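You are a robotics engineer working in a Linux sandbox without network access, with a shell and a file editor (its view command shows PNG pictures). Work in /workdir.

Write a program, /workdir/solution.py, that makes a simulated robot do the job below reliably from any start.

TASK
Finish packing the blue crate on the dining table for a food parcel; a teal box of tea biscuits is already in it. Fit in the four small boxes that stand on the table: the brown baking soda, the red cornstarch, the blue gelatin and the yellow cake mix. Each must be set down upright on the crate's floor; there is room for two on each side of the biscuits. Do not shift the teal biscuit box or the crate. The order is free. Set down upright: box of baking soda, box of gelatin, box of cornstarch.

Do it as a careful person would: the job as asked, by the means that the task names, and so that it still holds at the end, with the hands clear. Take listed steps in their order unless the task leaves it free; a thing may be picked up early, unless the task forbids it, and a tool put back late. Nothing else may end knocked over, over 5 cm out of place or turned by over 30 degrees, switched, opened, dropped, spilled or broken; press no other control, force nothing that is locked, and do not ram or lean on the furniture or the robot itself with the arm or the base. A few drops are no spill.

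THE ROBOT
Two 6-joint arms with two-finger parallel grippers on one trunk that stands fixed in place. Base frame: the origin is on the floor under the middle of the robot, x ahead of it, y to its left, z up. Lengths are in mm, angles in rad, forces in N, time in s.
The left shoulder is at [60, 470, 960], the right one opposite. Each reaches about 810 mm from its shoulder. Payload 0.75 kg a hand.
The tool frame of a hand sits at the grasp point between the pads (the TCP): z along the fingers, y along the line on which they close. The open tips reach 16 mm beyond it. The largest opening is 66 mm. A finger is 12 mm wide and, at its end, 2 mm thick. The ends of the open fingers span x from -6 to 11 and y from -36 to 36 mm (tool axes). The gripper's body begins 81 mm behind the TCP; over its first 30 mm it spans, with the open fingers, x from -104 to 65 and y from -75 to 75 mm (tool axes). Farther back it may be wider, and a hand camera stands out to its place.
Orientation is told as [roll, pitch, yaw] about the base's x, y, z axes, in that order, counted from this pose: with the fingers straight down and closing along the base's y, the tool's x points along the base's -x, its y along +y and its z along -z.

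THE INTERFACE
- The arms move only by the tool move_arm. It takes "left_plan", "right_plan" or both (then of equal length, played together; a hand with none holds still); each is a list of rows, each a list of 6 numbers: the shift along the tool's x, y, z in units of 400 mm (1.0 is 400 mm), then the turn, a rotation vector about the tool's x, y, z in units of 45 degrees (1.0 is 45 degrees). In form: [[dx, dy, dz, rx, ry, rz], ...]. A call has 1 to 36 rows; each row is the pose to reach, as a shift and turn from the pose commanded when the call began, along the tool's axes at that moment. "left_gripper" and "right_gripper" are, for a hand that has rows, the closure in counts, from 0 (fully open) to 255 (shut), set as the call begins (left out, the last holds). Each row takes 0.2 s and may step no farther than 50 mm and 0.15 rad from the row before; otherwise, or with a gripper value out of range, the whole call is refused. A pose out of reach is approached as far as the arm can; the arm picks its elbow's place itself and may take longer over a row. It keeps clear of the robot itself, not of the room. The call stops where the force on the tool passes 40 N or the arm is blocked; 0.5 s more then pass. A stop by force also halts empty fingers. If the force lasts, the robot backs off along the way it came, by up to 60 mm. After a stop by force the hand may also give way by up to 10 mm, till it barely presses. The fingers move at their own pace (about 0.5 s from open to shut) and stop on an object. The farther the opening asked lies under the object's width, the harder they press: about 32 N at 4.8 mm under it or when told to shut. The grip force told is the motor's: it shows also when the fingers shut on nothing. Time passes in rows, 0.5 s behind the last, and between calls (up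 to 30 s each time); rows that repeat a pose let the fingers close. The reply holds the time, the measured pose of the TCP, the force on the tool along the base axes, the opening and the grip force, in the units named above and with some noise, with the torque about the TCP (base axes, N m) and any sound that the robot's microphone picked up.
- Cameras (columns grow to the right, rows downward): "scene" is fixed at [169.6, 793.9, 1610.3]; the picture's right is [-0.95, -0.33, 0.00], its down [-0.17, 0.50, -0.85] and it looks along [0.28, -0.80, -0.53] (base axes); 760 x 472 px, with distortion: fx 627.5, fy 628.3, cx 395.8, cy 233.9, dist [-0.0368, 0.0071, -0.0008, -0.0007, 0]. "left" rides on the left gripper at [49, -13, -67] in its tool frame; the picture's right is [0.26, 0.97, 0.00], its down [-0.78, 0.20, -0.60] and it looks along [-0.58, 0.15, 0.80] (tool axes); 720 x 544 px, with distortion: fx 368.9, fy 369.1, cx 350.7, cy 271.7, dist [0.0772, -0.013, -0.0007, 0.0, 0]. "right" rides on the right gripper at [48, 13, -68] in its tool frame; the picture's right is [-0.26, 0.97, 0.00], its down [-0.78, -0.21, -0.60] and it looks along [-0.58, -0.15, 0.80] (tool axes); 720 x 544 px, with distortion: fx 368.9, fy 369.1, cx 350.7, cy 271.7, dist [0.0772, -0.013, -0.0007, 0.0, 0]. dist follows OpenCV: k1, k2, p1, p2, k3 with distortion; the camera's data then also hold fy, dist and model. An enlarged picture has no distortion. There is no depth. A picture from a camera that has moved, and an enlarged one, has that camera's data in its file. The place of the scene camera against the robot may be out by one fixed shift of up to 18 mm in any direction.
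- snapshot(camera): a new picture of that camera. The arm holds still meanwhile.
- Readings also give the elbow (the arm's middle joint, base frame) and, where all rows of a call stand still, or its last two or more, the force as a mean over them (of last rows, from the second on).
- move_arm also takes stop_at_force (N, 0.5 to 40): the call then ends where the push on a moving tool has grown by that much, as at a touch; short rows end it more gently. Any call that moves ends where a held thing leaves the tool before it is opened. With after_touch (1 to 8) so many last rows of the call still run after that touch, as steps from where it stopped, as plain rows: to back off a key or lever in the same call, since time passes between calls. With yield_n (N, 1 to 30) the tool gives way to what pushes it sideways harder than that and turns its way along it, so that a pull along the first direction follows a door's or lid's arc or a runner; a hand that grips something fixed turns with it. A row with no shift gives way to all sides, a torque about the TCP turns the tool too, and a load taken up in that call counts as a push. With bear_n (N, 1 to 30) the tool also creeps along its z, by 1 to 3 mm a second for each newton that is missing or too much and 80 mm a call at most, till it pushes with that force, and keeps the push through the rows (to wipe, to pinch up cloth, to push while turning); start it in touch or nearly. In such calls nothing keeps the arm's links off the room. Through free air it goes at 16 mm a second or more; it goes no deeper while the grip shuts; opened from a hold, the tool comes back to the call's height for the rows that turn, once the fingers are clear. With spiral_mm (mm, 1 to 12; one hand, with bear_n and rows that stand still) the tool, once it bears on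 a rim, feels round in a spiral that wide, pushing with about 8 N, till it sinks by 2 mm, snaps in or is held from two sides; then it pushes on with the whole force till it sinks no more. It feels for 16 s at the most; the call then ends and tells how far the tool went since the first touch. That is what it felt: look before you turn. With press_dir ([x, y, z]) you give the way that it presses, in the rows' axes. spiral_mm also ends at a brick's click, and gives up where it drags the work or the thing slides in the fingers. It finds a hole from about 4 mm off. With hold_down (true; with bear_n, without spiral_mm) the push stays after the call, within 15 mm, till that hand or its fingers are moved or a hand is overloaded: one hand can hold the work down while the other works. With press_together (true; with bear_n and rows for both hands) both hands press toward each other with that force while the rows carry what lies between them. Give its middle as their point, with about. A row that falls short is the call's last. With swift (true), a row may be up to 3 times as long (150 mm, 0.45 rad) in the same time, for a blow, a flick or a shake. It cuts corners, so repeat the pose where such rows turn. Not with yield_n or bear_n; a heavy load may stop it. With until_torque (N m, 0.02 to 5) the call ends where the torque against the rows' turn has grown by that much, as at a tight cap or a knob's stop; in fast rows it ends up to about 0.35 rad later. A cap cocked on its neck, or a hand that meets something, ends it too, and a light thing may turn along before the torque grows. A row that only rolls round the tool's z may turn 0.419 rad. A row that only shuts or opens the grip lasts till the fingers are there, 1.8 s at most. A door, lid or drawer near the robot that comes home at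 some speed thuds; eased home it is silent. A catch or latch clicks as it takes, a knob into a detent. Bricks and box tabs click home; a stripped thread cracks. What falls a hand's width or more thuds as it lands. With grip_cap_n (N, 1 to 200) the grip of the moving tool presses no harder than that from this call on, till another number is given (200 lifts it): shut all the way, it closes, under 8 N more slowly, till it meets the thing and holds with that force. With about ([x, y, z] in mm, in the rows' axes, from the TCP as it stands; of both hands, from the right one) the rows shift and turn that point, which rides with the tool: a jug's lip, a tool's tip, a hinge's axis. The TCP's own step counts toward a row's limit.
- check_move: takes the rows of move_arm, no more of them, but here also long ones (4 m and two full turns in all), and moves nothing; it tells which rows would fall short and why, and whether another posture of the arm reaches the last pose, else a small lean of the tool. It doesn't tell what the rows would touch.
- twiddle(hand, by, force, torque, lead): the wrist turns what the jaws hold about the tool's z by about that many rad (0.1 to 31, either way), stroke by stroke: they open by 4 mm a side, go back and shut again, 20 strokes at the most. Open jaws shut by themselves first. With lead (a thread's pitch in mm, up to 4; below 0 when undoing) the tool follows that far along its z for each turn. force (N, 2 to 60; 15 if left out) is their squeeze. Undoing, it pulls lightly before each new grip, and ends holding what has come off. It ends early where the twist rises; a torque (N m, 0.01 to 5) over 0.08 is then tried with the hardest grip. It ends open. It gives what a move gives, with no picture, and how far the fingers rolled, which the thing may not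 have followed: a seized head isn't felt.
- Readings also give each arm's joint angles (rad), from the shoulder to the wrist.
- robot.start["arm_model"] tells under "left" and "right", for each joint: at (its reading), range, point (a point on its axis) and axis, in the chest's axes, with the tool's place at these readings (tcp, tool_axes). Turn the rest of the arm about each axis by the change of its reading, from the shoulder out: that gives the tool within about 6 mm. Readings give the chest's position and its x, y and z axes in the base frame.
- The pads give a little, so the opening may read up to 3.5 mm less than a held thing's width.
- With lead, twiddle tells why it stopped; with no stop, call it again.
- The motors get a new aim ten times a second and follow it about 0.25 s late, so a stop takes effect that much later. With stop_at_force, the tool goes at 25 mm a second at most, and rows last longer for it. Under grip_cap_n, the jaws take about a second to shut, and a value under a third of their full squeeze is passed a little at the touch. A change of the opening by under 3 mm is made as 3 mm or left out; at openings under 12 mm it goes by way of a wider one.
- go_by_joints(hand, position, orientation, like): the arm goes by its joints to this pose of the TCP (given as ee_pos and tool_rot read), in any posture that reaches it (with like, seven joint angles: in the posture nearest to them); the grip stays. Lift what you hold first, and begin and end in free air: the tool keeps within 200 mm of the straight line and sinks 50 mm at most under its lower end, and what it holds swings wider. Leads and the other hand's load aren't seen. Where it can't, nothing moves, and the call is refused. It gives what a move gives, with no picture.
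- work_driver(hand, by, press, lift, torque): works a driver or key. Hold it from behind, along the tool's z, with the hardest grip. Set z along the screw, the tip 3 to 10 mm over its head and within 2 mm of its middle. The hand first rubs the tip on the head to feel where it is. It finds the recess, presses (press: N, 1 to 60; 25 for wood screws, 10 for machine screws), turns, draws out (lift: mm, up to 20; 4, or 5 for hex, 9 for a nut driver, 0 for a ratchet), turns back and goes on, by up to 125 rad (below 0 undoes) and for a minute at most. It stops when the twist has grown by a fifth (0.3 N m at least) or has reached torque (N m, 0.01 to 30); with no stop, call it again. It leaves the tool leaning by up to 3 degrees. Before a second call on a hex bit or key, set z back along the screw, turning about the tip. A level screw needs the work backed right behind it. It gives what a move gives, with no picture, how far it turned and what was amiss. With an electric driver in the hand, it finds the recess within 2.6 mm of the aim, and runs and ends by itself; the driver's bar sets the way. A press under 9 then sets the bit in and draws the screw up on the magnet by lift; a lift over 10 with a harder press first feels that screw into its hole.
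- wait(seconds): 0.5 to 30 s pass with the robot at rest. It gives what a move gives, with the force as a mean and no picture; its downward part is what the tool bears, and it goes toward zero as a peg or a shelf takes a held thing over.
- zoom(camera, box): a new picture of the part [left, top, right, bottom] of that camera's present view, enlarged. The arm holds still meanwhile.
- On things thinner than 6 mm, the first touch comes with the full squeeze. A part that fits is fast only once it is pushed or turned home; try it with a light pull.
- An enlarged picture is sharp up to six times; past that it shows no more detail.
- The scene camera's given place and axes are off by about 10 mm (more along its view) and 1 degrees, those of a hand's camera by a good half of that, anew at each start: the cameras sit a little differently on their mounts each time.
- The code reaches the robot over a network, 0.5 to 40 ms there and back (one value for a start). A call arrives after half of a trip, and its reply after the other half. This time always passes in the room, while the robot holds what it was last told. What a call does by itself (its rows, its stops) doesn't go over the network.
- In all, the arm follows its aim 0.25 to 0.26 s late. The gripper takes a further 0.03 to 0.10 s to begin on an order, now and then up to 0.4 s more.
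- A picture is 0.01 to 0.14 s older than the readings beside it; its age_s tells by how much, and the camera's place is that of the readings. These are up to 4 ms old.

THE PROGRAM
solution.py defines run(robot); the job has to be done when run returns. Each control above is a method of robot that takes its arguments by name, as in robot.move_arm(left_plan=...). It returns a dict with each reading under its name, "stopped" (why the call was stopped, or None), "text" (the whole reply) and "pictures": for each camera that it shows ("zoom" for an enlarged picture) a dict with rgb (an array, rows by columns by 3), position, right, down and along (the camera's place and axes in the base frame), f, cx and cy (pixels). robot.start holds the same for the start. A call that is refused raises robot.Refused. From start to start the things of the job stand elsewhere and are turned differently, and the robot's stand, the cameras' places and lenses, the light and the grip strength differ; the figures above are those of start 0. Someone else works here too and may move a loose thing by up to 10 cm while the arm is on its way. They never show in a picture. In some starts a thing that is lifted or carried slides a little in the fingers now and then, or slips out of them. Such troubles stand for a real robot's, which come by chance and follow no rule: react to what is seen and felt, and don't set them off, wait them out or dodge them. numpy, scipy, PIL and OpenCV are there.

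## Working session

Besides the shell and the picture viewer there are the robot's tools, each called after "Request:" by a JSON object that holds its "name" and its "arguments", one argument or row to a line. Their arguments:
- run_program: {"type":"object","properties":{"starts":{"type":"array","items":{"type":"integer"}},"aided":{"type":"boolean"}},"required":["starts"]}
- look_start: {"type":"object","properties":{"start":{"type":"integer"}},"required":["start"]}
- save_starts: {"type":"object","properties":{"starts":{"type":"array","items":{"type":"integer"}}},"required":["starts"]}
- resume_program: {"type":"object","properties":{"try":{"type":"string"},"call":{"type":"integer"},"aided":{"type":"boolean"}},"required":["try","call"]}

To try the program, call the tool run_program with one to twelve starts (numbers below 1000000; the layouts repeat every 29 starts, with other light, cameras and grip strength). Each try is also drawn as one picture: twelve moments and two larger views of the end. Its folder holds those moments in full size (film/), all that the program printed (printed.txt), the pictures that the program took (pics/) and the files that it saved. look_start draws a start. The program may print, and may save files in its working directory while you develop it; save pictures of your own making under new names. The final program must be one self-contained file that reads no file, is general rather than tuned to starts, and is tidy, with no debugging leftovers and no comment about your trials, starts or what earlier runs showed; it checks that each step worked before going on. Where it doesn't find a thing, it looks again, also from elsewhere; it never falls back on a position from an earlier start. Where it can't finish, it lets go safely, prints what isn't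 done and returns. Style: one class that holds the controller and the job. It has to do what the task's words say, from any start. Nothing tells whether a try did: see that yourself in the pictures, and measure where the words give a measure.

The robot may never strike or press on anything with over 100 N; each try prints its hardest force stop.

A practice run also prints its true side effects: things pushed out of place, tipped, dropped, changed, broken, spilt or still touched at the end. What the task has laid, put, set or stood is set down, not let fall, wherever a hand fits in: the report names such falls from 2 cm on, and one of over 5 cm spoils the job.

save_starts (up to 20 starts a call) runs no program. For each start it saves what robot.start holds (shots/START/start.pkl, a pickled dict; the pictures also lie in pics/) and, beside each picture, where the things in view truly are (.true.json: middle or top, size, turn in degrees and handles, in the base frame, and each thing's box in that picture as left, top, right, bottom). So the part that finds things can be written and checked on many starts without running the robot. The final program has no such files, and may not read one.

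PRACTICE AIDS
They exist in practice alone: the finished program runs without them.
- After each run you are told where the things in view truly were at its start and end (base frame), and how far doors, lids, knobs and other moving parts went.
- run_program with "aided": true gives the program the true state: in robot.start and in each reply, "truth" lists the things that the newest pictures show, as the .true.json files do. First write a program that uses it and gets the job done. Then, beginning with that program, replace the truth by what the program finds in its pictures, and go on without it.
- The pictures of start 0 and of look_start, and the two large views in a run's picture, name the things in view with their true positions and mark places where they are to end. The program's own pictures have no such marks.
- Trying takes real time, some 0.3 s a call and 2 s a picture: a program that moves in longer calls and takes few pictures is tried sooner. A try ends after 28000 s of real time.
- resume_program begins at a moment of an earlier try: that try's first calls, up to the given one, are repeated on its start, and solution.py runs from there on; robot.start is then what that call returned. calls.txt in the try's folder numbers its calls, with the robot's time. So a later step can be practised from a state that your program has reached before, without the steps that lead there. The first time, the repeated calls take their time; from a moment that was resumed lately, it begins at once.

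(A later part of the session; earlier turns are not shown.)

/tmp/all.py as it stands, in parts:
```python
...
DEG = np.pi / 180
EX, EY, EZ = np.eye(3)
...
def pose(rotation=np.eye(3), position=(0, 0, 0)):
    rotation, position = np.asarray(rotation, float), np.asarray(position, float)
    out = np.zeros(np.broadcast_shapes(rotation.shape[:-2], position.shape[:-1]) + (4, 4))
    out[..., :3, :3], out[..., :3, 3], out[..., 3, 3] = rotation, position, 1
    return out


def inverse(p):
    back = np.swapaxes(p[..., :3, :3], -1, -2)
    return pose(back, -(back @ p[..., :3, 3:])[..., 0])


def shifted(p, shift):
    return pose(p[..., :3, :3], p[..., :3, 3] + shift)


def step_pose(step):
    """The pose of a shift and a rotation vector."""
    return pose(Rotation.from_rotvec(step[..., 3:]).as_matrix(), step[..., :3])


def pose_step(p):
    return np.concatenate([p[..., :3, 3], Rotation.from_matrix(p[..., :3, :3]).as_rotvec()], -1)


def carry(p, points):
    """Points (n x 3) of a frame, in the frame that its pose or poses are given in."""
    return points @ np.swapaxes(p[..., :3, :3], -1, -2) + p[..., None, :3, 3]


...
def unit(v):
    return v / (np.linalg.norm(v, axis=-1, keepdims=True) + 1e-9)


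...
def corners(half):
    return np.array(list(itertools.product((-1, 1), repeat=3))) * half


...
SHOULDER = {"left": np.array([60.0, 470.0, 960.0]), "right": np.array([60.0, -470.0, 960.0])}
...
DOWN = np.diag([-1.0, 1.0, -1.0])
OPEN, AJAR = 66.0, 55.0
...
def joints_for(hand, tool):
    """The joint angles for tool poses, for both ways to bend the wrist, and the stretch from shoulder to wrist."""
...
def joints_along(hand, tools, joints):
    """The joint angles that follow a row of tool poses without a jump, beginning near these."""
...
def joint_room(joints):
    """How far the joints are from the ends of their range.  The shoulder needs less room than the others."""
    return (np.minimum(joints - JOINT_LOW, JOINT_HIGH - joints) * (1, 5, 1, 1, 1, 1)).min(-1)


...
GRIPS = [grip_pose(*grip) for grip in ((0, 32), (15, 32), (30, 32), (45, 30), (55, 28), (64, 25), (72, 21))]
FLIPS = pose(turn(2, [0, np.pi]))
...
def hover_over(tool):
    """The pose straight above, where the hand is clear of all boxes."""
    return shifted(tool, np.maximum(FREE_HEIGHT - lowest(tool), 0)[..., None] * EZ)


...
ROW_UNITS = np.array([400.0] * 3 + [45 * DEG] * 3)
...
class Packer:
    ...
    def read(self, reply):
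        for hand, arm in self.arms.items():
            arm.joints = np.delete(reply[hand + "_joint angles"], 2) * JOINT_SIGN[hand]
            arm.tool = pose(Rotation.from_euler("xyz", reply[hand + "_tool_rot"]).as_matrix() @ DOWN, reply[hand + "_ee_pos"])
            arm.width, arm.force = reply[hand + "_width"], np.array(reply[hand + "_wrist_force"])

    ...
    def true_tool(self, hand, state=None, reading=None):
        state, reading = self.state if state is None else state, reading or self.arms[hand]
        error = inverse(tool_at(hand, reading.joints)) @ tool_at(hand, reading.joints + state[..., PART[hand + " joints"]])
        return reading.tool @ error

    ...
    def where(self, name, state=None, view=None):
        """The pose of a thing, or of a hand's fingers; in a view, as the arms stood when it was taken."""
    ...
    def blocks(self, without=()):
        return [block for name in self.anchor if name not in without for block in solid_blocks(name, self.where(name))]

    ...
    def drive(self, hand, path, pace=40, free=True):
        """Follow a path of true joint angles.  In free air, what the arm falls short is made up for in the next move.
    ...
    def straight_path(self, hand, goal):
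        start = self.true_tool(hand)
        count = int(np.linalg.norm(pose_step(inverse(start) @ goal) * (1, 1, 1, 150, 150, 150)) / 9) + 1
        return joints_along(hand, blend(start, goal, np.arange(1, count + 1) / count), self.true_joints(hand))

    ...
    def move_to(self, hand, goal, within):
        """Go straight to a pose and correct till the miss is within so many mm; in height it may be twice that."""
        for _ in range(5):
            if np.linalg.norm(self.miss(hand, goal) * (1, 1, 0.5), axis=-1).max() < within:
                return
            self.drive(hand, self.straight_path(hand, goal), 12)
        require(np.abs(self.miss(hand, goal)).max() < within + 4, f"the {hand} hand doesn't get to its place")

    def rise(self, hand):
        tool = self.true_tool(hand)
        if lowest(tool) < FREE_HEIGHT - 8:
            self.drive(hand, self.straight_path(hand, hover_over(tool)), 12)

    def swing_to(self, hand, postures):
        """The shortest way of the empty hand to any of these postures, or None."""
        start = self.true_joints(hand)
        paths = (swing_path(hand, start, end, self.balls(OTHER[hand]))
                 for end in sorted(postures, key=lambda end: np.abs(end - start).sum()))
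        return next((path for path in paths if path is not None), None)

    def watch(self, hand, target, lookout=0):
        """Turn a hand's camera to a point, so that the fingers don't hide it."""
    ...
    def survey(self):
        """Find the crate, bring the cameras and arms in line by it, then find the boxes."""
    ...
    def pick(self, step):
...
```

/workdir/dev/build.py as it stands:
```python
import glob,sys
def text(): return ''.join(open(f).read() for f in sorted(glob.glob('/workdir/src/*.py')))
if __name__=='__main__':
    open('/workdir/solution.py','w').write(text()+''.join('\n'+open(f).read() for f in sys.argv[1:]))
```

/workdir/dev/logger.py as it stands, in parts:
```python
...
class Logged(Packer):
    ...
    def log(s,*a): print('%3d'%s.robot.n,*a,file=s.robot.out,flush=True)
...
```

```bash
cd /workdir; python - <<'E'
import pickle,glob,re,collections
C=pickle.load(open('runs/009_start8/calls.pkl','rb'))
for n in (517,518,522): print(n,[l for l in C[n][2]['text'].split('\n') if not re.match(r'(left|right)_(ee|tool|wrist|width|grasp|joint|elbow)|chest|truth',l)], [k for k in C[n][2] if not re.match(r'(left|right)_(ee|tool|wrist|width|grasp|joint|elbow)|chest|truth',k)])
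C=pickle.load(open('runs/009_start11/calls.pkl','rb'))
for n in (78,79,84,85,89): print(n,[l for l in C[n][2]['text'].split('\n') if not re.match(r'(left|right)_(ee|tool|wrist|width|grasp|joint|elbow)|chest|truth',l)])
for d in sorted(glob.glob('runs/009_*')):
    C=pickle.load(open(d+'/calls.pkl','rb')); k=0
    for n,c in enumerate(C):
        for l in c[2].get('text','').split('\n'):
            if 'short' in l and k<3: print(d,n,l[:260]); k+=1
E
cat > dev/t_cmd.py <<'E'
import sys
src=open('dev/torq.py').read().split("if __name__")[0]; exec(src)
for d,hand in (('runs/009_start8','left'),('runs/009_start1','left'),('runs/009_start5','right')):
  C=pickle.load(open(d+'/calls.pkl','rb'))
  def tool(r): return pose(Rotation.from_euler('xyz',r[hand+'_tool_rot']).as_matrix()@DOWN,r[hand+'_ee_pos'])
  for model in range(4):
    cmd=meas=tool(C[0][2]); out=[]
    for n,(name,kw,r) in enumerate(C[:510]):
        if name!='move_arm': continue
        if hand+'_plan' in kw:
            D=step_pose(np.array(kw[hand+'_plan'][-1])*ROW_UNITS); Rm,Rc=meas[:3,:3],cmd[:3,:3]
            cmd=pose(Rm@D[:3,:3]@Rm.T@Rc if model&1 else Rc@D[:3,:3],cmd[:3,3]+(Rm if model&2 else Rc)@D[:3,3])
            if r['stopped']: cmd=tool(r)
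            s=pose_step(inverse(tool(r))@cmd); out.append(np.r_[(cmd-tool(r))[:3,3],s[3:]/DEG])
        meas=tool(r)
    out=np.array(out); print(d,model,len(out),'first',out[2:8].mean(0),'last',out[-6:].mean(0))
E
python dev/t_cmd.py
```

```text
517 ['time_s: 775.0', "left joints allow a turn about the tool's z of: [1.745, -4.363]", 'stops so far: 63, the hardest at 40 N'] ['stopped', 'text', 'time_s', "left joints allow a turn about the tool's z of", 'stops so far', 'pictures']
518 ['time_s: 776.9', "left hand out of reach, approached as far as the arm can: row 7 (row 7: the arm can't take that pose from this posture; short by 8.0 mm and 0.017 rad)", "left joints allow a turn about the tool's z of: [1.047, -5.934]", 'stops so far: 63, the hardest at 40 N'] ['stopped', 'text', 'time_s', 'left hand out of reach, approached as far as the arm can', "left joints allow a turn about the tool's z of", 'stops so far', 'pictures']
522 ['time_s: 779.2', 'left hand out of reach, approached as far as the arm can: row 4 (row 4: joint 4 at its end (1 is at the shoulder); short by 10.0 mm and 0.035 rad)', "left joints allow a turn about the tool's z of: [0.873, -5.934]", 'stops so far: 63, the hardest at 40 N'] ['stopped', 'text', 'time_s', 'left hand out of reach, approached as far as the arm can', "left joints allow a turn about the tool's z of", 'stops so far', 'pictures']
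78 ['time_s: 146.2', "right hand out of reach, approached as far as the arm can: row 17 (row 17: the arm can't take that pose from this posture; short by 11.0 mm and 0.017 rad)", "right joints allow a turn about the tool's z of: [5.934, -6.109]", 'stops so far: 4, the hardest at 40 N']
79 ['time_s: 151.9', "right joints allow a turn about the tool's z of: [2.967, -2.967]", 'stops so far: 4, the hardest at 40 N']
84 ['time_s: 158.7', "right joints allow a turn about the tool's z of: [2.094, -4.014]", 'stops so far: 4, the hardest at 40 N']
85 ['time_s: 160.2', 'right hand out of reach, approached as far as the arm can: row 5 (row 5: the arm is stretched; short by 15.0 mm and 0.017 rad)', "right joints allow a turn about the tool's z of: [2.269, -3.84]", 'stops so far: 4, the hardest at 40 N']
89 ['time_s: 161.1', 'right hand out of reach, approached as far as the arm can: row 1 (row 1: the arm is stretched; short by 12.0 mm and 0.035 rad)', "right joints allow a turn about the tool's z of: [2.269, -3.84]", 'stops so far: 4, the hardest at 40 N']
runs/009_start11 78 right hand out of reach, approached as far as the arm can: row 17 (row 17: the arm can't take that pose from this posture; short by 11.0 mm and 0.017 rad)
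runs/009_start11 85 right hand out of reach, approached as far as the arm can: row 5 (row 5: the arm is stretched; short by 15.0 mm and 0.017 rad)
runs/009_start11 89 right hand out of reach, approached as far as the arm can: row 1 (row 1: the arm is stretched; short by 12.0 mm and 0.035 rad)
runs/009_start8 518 left hand out of reach, approached as far as the arm can: row 7 (row 7: the arm can't take that pose from this posture; short by 8.0 mm and 0.017 rad)
runs/009_start8 521 left hand out of reach, approached as far as the arm can: row 1 (row 1: the arm can't take that pose from this posture; short by 12.0 mm and 0.035 rad)
runs/009_start8 522 left hand out of reach, approached as far as the arm can: row 4 (row 4: joint 4 at its end (1 is at the shoulder); short by 10.0 mm and 0.035 rad)
runs/009_start8 0 40 first [-0.4 -3.5  1.5 -0.7  0.6  0.6] last [ 15.5  -8.7 -22.3   3.4   5.   -3.4]
runs/009_start8 1 40 first [-0.1 -3.4  3.7  0.   0.5 -0. ] last [ 22.1  -6.2 -17.3   4.7   6.8   0.7]
runs/009_start8 2 40 first [-2.1 -2.   2.1 -0.7  0.6  0.6] last [  5.7  -5.3 -22.9   3.4   5.   -3.4]
runs/009_start8 3 40 first [-2.1 -2.   2.1  0.   0.5 -0. ] last [  5.7  -5.3 -22.9   4.7   6.8   0.7]
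runs/009_start1 0 77 first [ 0.4 -2.7  1.4 -0.6  0.5  0.5] last [ -5.6  -0.7 -15.3   0.7   2.7  -0.9]
runs/009_start1 1 77 first [ 0.3 -2.7  0.8 -0.3  0.5  0.3] last [-22.1  -3.8   6.2   8.4   3.7  -3.5]
runs/009_start1 2 77 first [-0.2 -2.4  1.  -0.6  0.5  0.5] last [  5.3 -12.2  14.5   0.7   2.7  -0.9]
runs/009_start1 3 77 first [-0.2 -2.4  1.  -0.3  0.5  0.3] last [  5.3 -12.2  14.5   8.4   3.7  -3.5]
runs/009_start5 0 108 first [-1.7  1.5  8.9 -0.4 -0.3  0.9] last [-0.2  0.3  3.3 -0.2 -0.3 -0. ]
runs/009_start5 1 108 first [-5.7  5.4 22.3 -2.8  0.7  1.6] last [ 5.6  6.2 26.2  1.1  0.3 -1.4]
runs/009_start5 2 108 first [-2.7  0.1  9.3 -0.4 -0.3  0.9] last [15.8 14.8 30.4 -0.2 -0.3 -0. ]
runs/009_start5 3 108 first [-2.7  0.1  9.3 -2.8  0.7  1.6] last [15.8 14.8 30.4  1.1  0.3 -1.4]
```

```bash
cd /workdir; cat > dev/slips.py <<'E'
import pickle,glob,re,sys
import numpy as np
np.set_printoptions(precision=0,suppress=True,linewidth=200)
for d in sorted(sum((glob.glob('runs/%s_start*'%a) for a in sys.argv[1:]),[])):
    C=pickle.load(open(d+'/calls.pkl','rb')); L=open(d+'/log.txt').read().split('\n')
    grips=[]; name=None
    for l in L:
        m=re.match(r'\s*(\d+) CHOOSE  (\w+)',l)
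        if m: name=m.group(2)
        m=re.match(r'\s*(\d+)  fingers (\w+) 0 ',l)
        if m: grips.append((int(m.group(1)),m.group(2),name))
    for n,c in enumerate(C):
        if 'left the tool' in (c[2].get('stopped') or ''):
            k=max(i for i,g in enumerate(grips) if g[0]<n); g,h,name=grips[k]
            a,b=C[g][2],c[2]
            P=[np.array(x[2][h+'_ee_pos']) for x in C[g:n+1] if h+'_ee_pos' in x[2]]
            after=[t for x in C[n+1:n+12] for t in (x[2].get('truth') or []) if name in t['name']]
            print(d[5:],'grip#',k,name,'call',n,'dt %.1f'%(b['time_s']-a['time_s']),'t %.0f'%b['time_s'],'moved',P[-1]-P[0],'row',c[2]['stopped'][11:18],len(c[1][h+'_plan']),'at',P[-1],'->',after[0]['centre'] if after else None)
E
python dev/slips.py 007 009; for s in 1 3 5 9; do d=$(ls -d runs/00[79]_start$s); echo $d; grep "  hold\|fingers [a-z]* 0" $d/log.txt | sed 's/y axis.*//; s/  hold//; s/pads//' | awk '/fingers/{printf "\n"} !/fingers/{printf "%s |",$0}' | tr -s ' ' | cut -c1-330; echo; done
```

```text
007_start3 grip# 2 cornstarch call 100 dt 11.6 t 213 moved [  8.  12. 114.] row row 11  23 at [ 473. -420.  993.] -> [461.0, -417.0, 825.0]
009_start5 grip# 1 baking call 71 dt 6.3 t 125 moved [-4. 13. 49.] row row 8 ( 28 at [ 576. -349.  925.] -> [579.0, -361.0, 825.0]
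009_start5 grip# 3 baking call 133 dt 6.9 t 207 moved [ -1.  19. 101.] row row 11  28 at [ 575. -342.  976.] -> [567.0, -348.0, 825.0]
009_start5 grip# 4 baking call 155 dt 5.8 t 233 moved [  1.   0. 101.] row row 6 ( 27 at [ 567. -347.  976.] -> [556.0, -349.0, 825.0]
009_start9 grip# 3 gelatin call 167 dt 17.1 t 256 moved [-135.   10.   70.] row row 6 ( 23 at [466.  91. 940.] -> [469.0, 81.0, 825.0]
runs/009_start1

 32 baking soda [ 2.3 -0.4 46.9] lean 64.2 | 38 baking soda [ 2.6 -0.7 46.8] lean 64.2 | 47 baking soda [ 2.8 -1. 46.8] lean 64.1 |
 75 cake mix [-1.3 -0.2 38.9] lean 0.6 | 80 cake mix [-1.7 -0.5 37.7] lean 1.1 | 86 cake mix [ 5.6 -1. 43.4] lean 1.2 |




213 cornstarch [ 2.5 0.1 49.5] lean 72.3 |220 cornstarch [ 1. 0. 48.7] lean 72.1 |228 cornstarch [ 1.5 0.4 49.7] lean 72.2 |



331 cake mix [ 7.8 0.1 45.7] lean 57.2 |337 cake mix [ 3.1 0.5 39. ] lean 54.9 |340 cake mix [ 2. 0.8 38.7] lean 54.8 |345 cake mix [ 1.8 1.5 38.7] lean 54.9 |354 cake mix [ 1.8 1.8 38.7] lean 54.7 |
386 gelatin [-1.5 0.2 51.2] lean 72.2 |392 gelatin [ 0.8 0.5 50.1] lean 72.3 |401 gelatin [ 0.1 0.3 50. ] lean 72.1 |

runs/007_start3

 32 cake mix [ 0.9 0.9 42.7] lean 62.8 |
 60 cake mix [ 0.3 1.1 43.1] lean 54.8 | 66 cake mix [-0.4 -0.1 42.5] lean 54.7 | 73 cake mix [-0.2 -0.7 42.8] lean 55.0 |
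 98 cornstarch [-0.3 0.1 41.5] lean 45.1 |
121 cornstarch [ 0.8 0.1 39.8] lean 45.2 |128 cornstarch [ 0.6 0.1 39.9] lean 45.2 |134 cornstarch [ 0.5 0. 39.8] lean 45.2 |
157 baking soda [-0.7 0.1 34.1] lean 0.3 |163 baking soda [-0.8 0.2 33.9] lean 0.2 |172 baking soda [-1. 0.3 34. ] lean 0.2 |
198 gelatin [-0.8 -0.2 39.8] lean 63.1 |206 gelatin [ 1.9 0.6 46.1] lean 63.1 |217 gelatin [ 0.7 0.5 46.5] lean 63.2 |

runs/009_start5

 30 cake mix [ 1.2 -0.8 53.3] lean 72.6 | 36 cake mix [ 0.2 -1.1 53. ] lean 72.7 | 44 cake mix [-0. -1.2 53.3] lean 72.6 |
 69 baking soda [-1.2 0. 38.6] lean 14.6 |
 96 gelatin [ 1.6 0.4 40.9] lean 54.5 |102 gelatin [ 3.6 0.1 43. ] lean 55.1 |106 gelatin [ 3.8 -0.2 43.6] lean 55.0 |
131 baking soda [-1.6 -0. 38.5] lean 14.6 |
153 baking soda [-1.4 -0. 38.8] lean 14.4 |
175 gelatin [-1.3 -0. 37.6] lean 28.8 |181 gelatin [-1.2 -0.2 37. ] lean 28.6 |190 gelatin [-1.2 -0.1 37.4] lean 28.7 |
213 baking soda [-1.8 -0. 38.2] lean 14.6 |219 baking soda [-1.7 -0. 44.4] lean 15.1 |226 baking soda [-1.8 -0. 44.4] lean 15.0 |
248 cornstarch [-0.5 -0. 37.2] lean 1.1 |253 cornstarch [-0.4 -0.1 37.1] lean 1.2 |259 cornstarch [-0.5 -0.1 43.7] lean 0.3 |

runs/009_start9

 30 cake mix [ 4. -1.3 59.2] lean 0.1 | 35 cake mix [ 2.3 -1.2 66.2] lean 0.6 | 41 cake mix [-3.3 -1.1 71.7] lean 0.5 | 44 cake mix [-0. -1.3 68.8] lean 0.3 | 49 cake mix [ 1.1 -1.6 69.4] lean 0.4 | 57 cake mix [ 0.7 -1.7 69.3] lean 0.2 |
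 87 cake mix [ 2.8 -0.6 37.6] lean 44.7 | 93 cake mix [ 4.7 -1.4 42.7] lean 44.6 |100 cake mix [ 4.4 -1.7 43.2] lean 44.3 |
125 baking soda [-0.5 0. 35.9] lean 29.3 |131 baking soda [ 0.1 -0. 38.6] lean 29.5 |137 baking soda [ 0.2 -0.2 38.8] lean 29.6 |
163 gelatin [ 2. 0.2 75.1] lean 55.8 |
190 gelatin [ 0.1 -0.1 40. ] lean 14.9 |195 gelatin [ 0.6 -0.1 40. ] lean 14.9 |199 gelatin [ 0.5 -0.1 40.1] lean 14.9 |
224 gelatin [-0.1 0.1 37.2] lean 29.8 |230 gelatin [-0.3 -0.1 39.8] lean 30.0 |236 gelatin [-0.3 -0.1 40.6] lean 30.1 |
260 cornstarch [ 1.1 0.1 39.5] lean 0.6 |265 cornstarch [ 1.2 0.2 45. ] lean 0.7 |272 cornstarch [ 1.2 0.1 45.2] lean 0.8 |
```

```bash
cd /workdir; f(){ grep -v "follow" runs/009_start$1/log.txt | sed 's/: the force on the tool passed.*//' | grep -v '!!' | cut -c1-170; }; f 10 | grep -n "CHOOSE\|TROUBLE\|hold\|LET\|REJ" | sed -n 8,60p; f 1 | grep -B12 -A25 "isn't seen"
```

```text
66: 80   hold cake mix pads [-0.9 -0.5 40.9] lean 14.2 y axis [ 0.6 57.3  0.7]
67: 80 CHOOSE held cake mix left lean 14 from [554.6 271.3 844.3] -37 to [501.5 143.  824.1] -120 packs False cost 8.8 0.3s
70: 85   hold cake mix pads [ 0.2 -0.4 41.1] lean 14.4 y axis [ 0.6 57.3  1.2]
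73: 89   hold cake mix pads [ 0.  -0.2 41.2] lean 14.4 y axis [ 0.5 57.3  1. ]
76: 91 LET GO left ['at [502.3 141.5 822.4] yaw -120 tilt 0.4 ']
83: 99 CHOOSE  cake mix right lean 55 from [500.7 136.7 823.9] 60 to [ 648.1 -108.8  828.1] 0 packs True cost 8.2 0.4s
96:118 TROUBLE the right arm was stopped in row 3 (right hand)
98:118 LET GO right ['at [496.9 138.5 834.8] yaw 60 tilt 1.8 ']
105:126 CHOOSE  cake mix right lean 55 from [495.5 140.4 823.9] 60 to [ 648.2 -108.9  828.1] 0 packs True cost 8.2 0.5s
117:144 TROUBLE the right arm was stopped in row 6 (right hand)
119:144 LET GO right ['at [489.7 136.4 824.2] yaw 60 tilt 1.6 ']
126:152 CHOOSE  cake mix right lean 55 from [490.2 138.1 824. ] 60 to [ 648.3 -109.   828.2] 0 packs True cost 8.0 0.5s
142:173   hold cake mix pads [-0.1 -0.4 44. ] lean 53.9 y axis [-0.6 57.3 -0.1]
143:173 CHOOSE held cake mix right lean 54 from [488.9 137.1 833.9] 60 to [ 648.3 -109.1  828.2] 0 packs True cost 5.1 0.4s
145:178 TROUBLE the right arm was stopped in row 3 (right hand)
148:181   hold cake mix pads [-0.  -0.8 43.5] lean 53.7 y axis [-0.2 57.3 -0.8]
149:181 CHOOSE held cake mix right lean 54 from [488.3 134.2 837.4] 60 to [ 648.3 -109.1  828.3] 0 packs True cost 5.2 0.4s
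150:185 TROUBLE the right arm was stopped in row 6 (right hand)
153:188   hold cake mix pads [ 0.1 -1.  43.5] lean 53.8 y axis [-0.4 57.3 -0.8]
154:188 CHOOSE held cake mix right lean 54 from [486.7 125.  873.4] 58 to [ 648.2 -109.1  828.3] 0 packs True cost 5.1 0.4s
155:192 TROUBLE the right arm was stopped in row 5 (right hand)
158:195   hold cake mix pads [ 0.1 -0.9 43.6] lean 54.0 y axis [-0.3 57.3 -0.3]
159:195 CHOOSE held cake mix right lean 54 from [486.7 115.7 941.1] 57 to [ 648.2 -109.1  828.3] 0 packs True cost 5.1 0.3s
160:199 TROUBLE the right arm was stopped in row 3 (right hand)
163:202   hold cake mix pads [ 0.3 -1.1 43.6] lean 53.6 y axis [-0.1 57.3 -0.5]
164:202 CHOOSE held cake mix right lean 54 from [484.1 107.  913.6] 55 to [ 648.2 -109.1  828.4] 0 packs True cost 5.1 0.3s
165:206 TROUBLE the right arm was stopped in row 9 (right hand)
168:209   hold cake mix pads [ 0.5 -1.4 43.5] lean 52.5 y axis [-0.2 57.3 -0.4]
169:209 CHOOSE held cake mix right lean 53 from [486.2  96.9 945.3] 54 to [ 648.2 -109.   828.4] 0 packs True cost 5.1 0.3s
170:213 TROUBLE the right arm was stopped in row 4 (right hand)
172:217 TROUBLE the right arm was stopped in row 5 (right hand)
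174:217 LET GO right ['at [485.7  90.3 939.8] yaw 52 tilt 10.1 ']
179:224    REJECT cake mix merit -30 s:0.18/135 l:0.09/166 r:0.28/79 [485.7  90.3 824.1]
180:224    REJECT cake mix merit -31 s:0.27/176 l:0.16/42 r:0.27/175 [922.   30.7 824.1]
187:239    REJECT cake mix merit -102 s:0.25/176 l:0.15/46 r:0.27/175 l:0.34/106 l:0.11/184 l:0.10/51 r:0.32/144 r:0.38/59 r:0.27/175 s:0.32/160 [922.   30.7 824.1]
194:252    REJECT cake mix merit -167 s:0.26/176 l:0.16/43 r:0.27/175 l:0.34/106 l:0.11/185 l:0.08/54 r:0.31/143 r:0.39/59 r:0.27/175 s:0.26/130 l:0.19/146 l:0.36/41 l:0.13/4
195:252 CHOOSE  gelatin left lean 55 from [680.4 170.1 823.8] -53 to [499.6  -4.3 828.5] 0 packs True cost 4.7 0.3s
207:268   hold gelatin pads [ 0.6  0.1 43.3] lean 55.0 y axis [ 0.1 57.3 -0.4]
208:268 CHOOSE held gelatin left lean 55 from [677.6 170.8 846.2] -54 to [499.6  -4.5 828.6] 0 packs True cost 2.6 0.3s
212:274   hold gelatin pads [ 2.1  0.7 42.8] lean 55.1 y axis [ 0.9 57.3 -0.4]
218:281   hold gelatin pads [ 2.1  0.8 43. ] lean 55.1 y axis [ 1.3 57.3 -0.6]
222:284 LET GO left ['at [499.5  -4.9 831.2] yaw 0 tilt 0.4 ']
229:293    REJECT cake mix merit -31 s:0.32/146 l:0.16/83 r:0.27/163 [852.   40.7 824.2]
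236:308    REJECT cake mix merit -103 s:0.30/146 l:0.16/83 r:0.27/163 l:0.36/141 l:0.18/133 l:0.27/77 r:0.25/141 r:0.27/86 r:0.34/153 s:0.34/160 [852.   40.7 824.2]
243:321    REJECT cake mix merit -185 s:0.28/176 l:0.17/129 r:0.33/147 l:0.36/117 l:0.13/179 l:0.17/113 r:0.33/138 r:0.20/92 r:0.26/161 s:0.34/130 l:0.20/156 l:0.33/66 l:0.21
244:321 CHOOSE  baking soda right lean 30 from [ 644.3 -270.   824.2] 0 to [499.6 -94.4 828.5] 0 packs True cost 2.3 0.1s
261:342   hold baking soda pads [-2.2  0.  36.3] lean 28.9 y axis [-0.3 57.3 -0.8]
262:342 CHOOSE held baking soda right lean 29 from [ 642.6 -271.4  846.4] -0 to [499.6 -94.4 828.5] 0 packs True cost 0.3 0.1s
266:348   hold baking soda pads [-2.1  0.1 36.5] lean 29.1 y axis [-0.4 57.3 -0.6]
275:358   hold baking soda pads [-1.9  0.  36.4] lean 28.9 y axis [-0.4 57.3 -0.4]
278:360 LET GO right ['at [502.3 -94.2 828.6] yaw 0 tilt 0.5 ']
285:369    REJECT cake mix merit -34 s:0.18/186 l:0.15/90 r:0.16/154 [852.   40.7 824.3]
292:384    REJECT cake mix merit -104 s:0.24/81 l:0.18/120 r:0.20/186 l:0.36/106 l:0.09/186 l:0.24/98 r:0.28/151 r:0.33/62 r:0.28/177 s:0.31/130 [922.   30.7 824.2]
313    adopt cake mix merit 74 s:0.86/92 l:0.86/78 r:0.85/140 at [449.7 107.9 822.7] yaw 90 tilt 0.0 ERR [-0.7  0.9 -0.2] 1.1
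313 CHOOSE  cake mix right lean 55 from [449.7 107.9 822.7] 90 to [ 511.9 -145.9  826.5] -0 packs True cost 5.4 0.5s
314  drive left 6 to [ 344.9  339.9 1111.2] miss [-1.7  1.7  6.3] max 6.3 q [-11.1 -22.2 106.  -21.4  77.5  53.2] bias [-1.6  2.  -0.3  1.2  0.8 -1.8] F [-8.3  3.4 -9.5] 
315  drive right 25 to [449.8  99.8 938.7] miss [-7.2  6.9  0.9] max 7.2 q [ 47.3  50.   50.   50.   46.5 -68.3] bias [ 0.3  0.9  0.1 -0.1 -0.1  0.2] F [-17.1 -19.8   0.3
318    adopt cake mix merit 65 s:0.88/67 l:0.85/186 r:0.84/24 at [450.2 108.8 822.6] yaw 90 tilt 0.0 ERR [-0.2  1.9 -0.3] 1.0
319  drive right 2 to [450.2 100.7 938.7] miss [-2.5  2.6  1. ] max 2.6 q [ 46.5  50.1  49.9  50.9  46.7 -68.8] bias [ 0.1  0.9  0.2 -0.   0.1  0. ] F [3.4 5.4 4.7] w 65.
320  drive right 3 to [450.2 100.7 919. ] miss [-1.3  0.7  0. ] max 1.3 q [ 46.3  51.6  51.3  52.9  45.5 -71.5] bias [-0.   0.7  0.5  0.1 -0.1 -0.3] F [4.3 4.8 5.4] w 65.
321  drive right 6 to [450.2 100.7 874. ] miss [ 0.  -0.4  2.1] max 2.1 q [ 46.2  54.5  54.   57.7  42.  -78.3] bias [-0.   0.9  0.3  0.3 -0.1 -0.6] F [4.6 4.2 5.1] w 65.
323    adopt cake mix merit 45 l:0.84/183 r:0.80/27 at [450.4 106.7 822.7] yaw 90 tilt 0.0 ERR [ 0.  -0.3 -0.2] 0.6
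324  fingers right 0 41.1
325  drive right 3 to [450.4  99.9 896.4] miss [ 0.3 -0.8 -5. ] max 5.3 q [ 46.1  53.2  53.1  55.3  43.3 -75.6] bias [-0.   0.4  0.7  0.7 -0.2 -0.6] F [ -2.6  -1.2 -12.6]
328    REJECT cake mix merit 9 s:0.63/38 l:0.64/174 r:0.84/19 [449.8 107.7 844.4]
328 TROUBLE the cake mix isn't seen in the fingers
331    adopt cake mix merit 9 s:0.54/19 l:0.72/83 r:0.75/21 at [454.4  96.2 836.6] yaw 87 tilt 2.9 ERR [  2.9 -10.7  -7.2] -2.5
331   hold cake mix pads [ 7.8  0.1 45.7] lean 57.2 y axis [-2.2 57.2  1.1]
331 CHOOSE held cake mix right lean 57 from [454.4  96.2 836.6] 87 to [ 511.9 -145.9  826.6] -0 packs True cost 3.0 0.5s
332  drive left 6 to [ 341.3  328.3 1133.1] miss [-5.1 -0.   6. ] max 6.0 q [ -2.4 -25.3 111.  -42.   76.6  70.9] bias [-2.   2.  -0.5  2.   0.3 -2. ] F [11.4 -2.6  5.1] 
334  drive right 46 to [ 511.  -146.4 1001.7] miss [-5.1 -0.3  1.4] max 6.0 q [ 48.2  16.9  96.1 -65.   40.7  89.3] bias [-0.1  1.   0.3 -0.4 -0.2 -0.1] F [-10.1 -12.1  -
337    adopt cake mix merit 41 s:0.71/131 l:0.82/141 r:0.71/20 at [ 510.8 -144.8  954. ] yaw 2 tilt 2.5 ERR [-0.6 -1.7  1.2] -0.8
337   hold cake mix pads [ 3.1  0.5 39. ] lean 54.9 y axis [-0.2 57.3  0.2]
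337 TROUBLE the cake mix slid in the fingers
340    adopt cake mix merit 46 s:0.73/126 l:0.85/134 r:0.72/20 at [ 511.2 -144.3  953.7] yaw 3 tilt 2.5 ERR [-0.2 -1.2  1. ] -0.1
340   hold cake mix pads [ 2.   0.8 38.7] lean 54.8 y axis [ 0.3 57.3  0. ]
340 CHOOSE held cake mix right lean 55 from [ 511.  -144.3  953.6] 3 to [ 511.8 -145.9  826.3] -0 packs True cost 3.0 0.4s
342  drive right 46 to [ 505.5 -145.1  994.9] miss [-0.2 -1.5  1.9] max 2.2 q [ 48.9  18.4  94.  -62.3  44.1  87.9] bias [ 0.1  1.4 -0.  -0.5  0.2 -0.1] F [-10.6 -13.6  -
345    adopt cake mix merit 47 s:0.76/122 l:0.83/135 r:0.70/20 at [ 511.7 -148.1  948.9] yaw 0 tilt 0.8 ERR [-0.6 -2.   1.2] 0.2
345   hold cake mix pads [ 1.8  1.5 38.7] lean 54.9 y axis [ 0.6 57.3  0. ]
346  drive right 2 to [ 505.3 -144.5  982.4] miss [ 0.6 -0.6  1.2] max 1.3 q [ 49.3  20.   94.3 -64.3  44.3  90.4] bias [ 0.1  1.4  0.2 -0.5  0.1  0.1] F [ 0.7 -2.   1. ]
347  drive right 5 to [ 505.3 -144.5  944.4] miss [-0.6  2.3  1. ] max 3.1 q [ 49.5  23.2  97.4 -70.7  41.4  99.4] bias [-0.   1.4  0.2 -0.3  0.4 -0.3] F [1.6 3.8 2.8] w 
348  drive right 1 to [ 505.3 -144.5  944.4] miss [-1.7 -2.2 -2. ] max 2.9 q [ 49.3  23.4  97.4 -69.5  42.   98.1] bias [-0.   1.4  0.1 -0.9  0.2  0.3] F [-6.9 -6.7 -1. ]
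349  drive right 1 to [ 505.3 -144.5  944.4] miss [-0.  -0.6 -0.7] max 0.8 q [ 49.3  23.4  97.4 -70.4  41.7  99.1] bias [ 0.   1.3  0.1 -0.8  0.2  0.2] F [-3.6 -2.3 -1.7]
350  drive right 7 to [ 505.3 -144.5  888.4] miss [1.1 2.  2.8] max 3.2 q [ 49.3  29.3  99.5 -80.   39.3 111.6] bias [ 0.1  1.4  0.3 -0.7  0.4  0.2] F [1.5 4.4 3.4] w 41.
351  drive right 1 to [ 505.3 -144.5  888.4] miss [ 0.7 -1.2  0.2] max 1.7 q [ 49.4  29.4  99.8 -80.1  40.1 111.9] bias [ 0.   1.3  0.4 -0.6 -0.  -0.1] F [ 2.  -0.3  2.7]
354    adopt cake mix merit 25 s:0.71/93 l:0.78/94 r:0.68/22 at [ 512.6 -147.5  840.7] yaw -0 tilt 0.9 ERR [-0.7 -2.5  1. ] 0.6
354   hold cake mix pads [ 1.8  1.8 38.7] lean 54.7 y axis [ 0.8 57.3  0.6]
355  drive right 1 to [ 505.4 -144.2  884.4] miss [-0.5  1.2  0.2] max 1.4 q [ 49.3  29.7  99.8 -80.   39.  112.2] bias [-0.1  1.3  0.5 -0.8  0.1  0.3] F [-0.9  1.7  1.5]
356  drive right 2 to [ 505.4 -144.2  871.4] miss [0.5 1.3 4.4] max 4.6 q [ 49.2  30.9 100.2 -82.5  38.6 115. ] bias [-0.1  1.3  0.5 -0.8  0.1  0.3] F [-0.5  2.1  5.8] w 
356 LET GO right ['at [ 512.2 -144.6  827.8] yaw 0 tilt 0.5 ']
```

```bash
cd /workdir; cat > dev/exp_grip.py <<'E'
class Done(Exception): pass
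class Exp(Packer):
    def send(self, hand, tools, **o):
        r=super().send(hand,tools,**o)
        return r
    def box_truth(self,name):
        r=self.robot.snapshot(camera='scene')
        t=[t for t in r['truth'] if name in t['name']]
        return (np.array(t[0]['centre']),t[0]) if t else (np.full(3,np.nan),None)
    def set_fingers(self,hand,width):
        if width: return super().set_fingers(hand,width)
        A=self.arms[hand]; T=self.true_tool(hand); out=[]
        for cap in (5,7,9,11,13,15) if 'cake' in self.name else (5,7,9,11):
            b0=self.box_truth(self.name)[0]; z0=A.tool[2,3]
            r=self.robot.move_arm(**{hand+'_plan':[[0]*6]*10,hand+'_gripper':255},grip_cap_n=cap); self.read(r)
            w,f=A.width,r[hand+'_grasp_force']
            try:
                self.drive(hand,self.straight_path(hand,shifted(T,35*EZ)),12); self.drive(hand,self.straight_path(hand,shifted(T,35*EZ)),12)
                s1=(A.tool[2,3]-z0)-(self.box_truth(self.name)[0][2]-b0[2])
                inward=unit((SHOULDER[hand]-T[:3,3])*(1,1,0))
                self.drive(hand,self.straight_path(hand,shifted(T,150*EZ)),18)
                self.drive(hand,self.straight_path(hand,shifted(T,35*EZ)),18)
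                s2=(A.tool[2,3]-z0)-(self.box_truth(self.name)[0][2]-b0[2])
                out.append('%d: %.1f@%.1f slid %.0f,%.0f w %.1f'%(cap,w,f,s1,s2,A.width))
                self.drive(hand,self.straight_path(hand,shifted(T,(max(s2,0) if s2==s2 else 0)*EZ-2*EZ)),5)
            except RuntimeError as e: out.append('%d: %.1f@%.1f LOST'%(cap,w,f))
            super().set_fingers(hand,OPEN); A.bias[:]=0
            b=self.box_truth(self.name)[0]
            if abs(b[2]-825)>3: out.append('toppled'); break
            T=shifted(T,(b-b0)*(1,1,0))
            self.move_to(hand,T,3)
        print(self.name,hand,' | '.join(out)); raise Done
    def run(self):
        self.survey()
        self.ground=np.vstack([carry(p,corners(h))[:,:2] for p,h in self.blocks()])
        for name,hand in (('cake mix','left'),('cornstarch','right')):
            self.name=name
            best=None
            for flip in FLIPS:
                for g in GRIPS[:3]:
                    tool=self.where(name)@flip@g; ways,st=joints_for(hand,tool)
                    c=st-200*min(joint_room(ways[0]),0.4)
                    if best is None or c<best[0]: best=(c,flip,g,tool,ways[0])
            c,flip,g,tool,way=best
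            post=joints_along(hand,hover_over(tool)[None],way)
            step=Record(name=name,hand=hand,start=self.where(name)@flip,grip=g,path=self.swing_to(hand,post))
            try: self.pick(step)
            except Done: pass
            except RuntimeError as e: print(name,e)
            self.rise(hand); self.watch(hand,self.where('crate')[:3,3])
def run(robot): Exp(robot).run()
E
python dev/build.py dev/exp_grip.py
```

```text
(no output)
```

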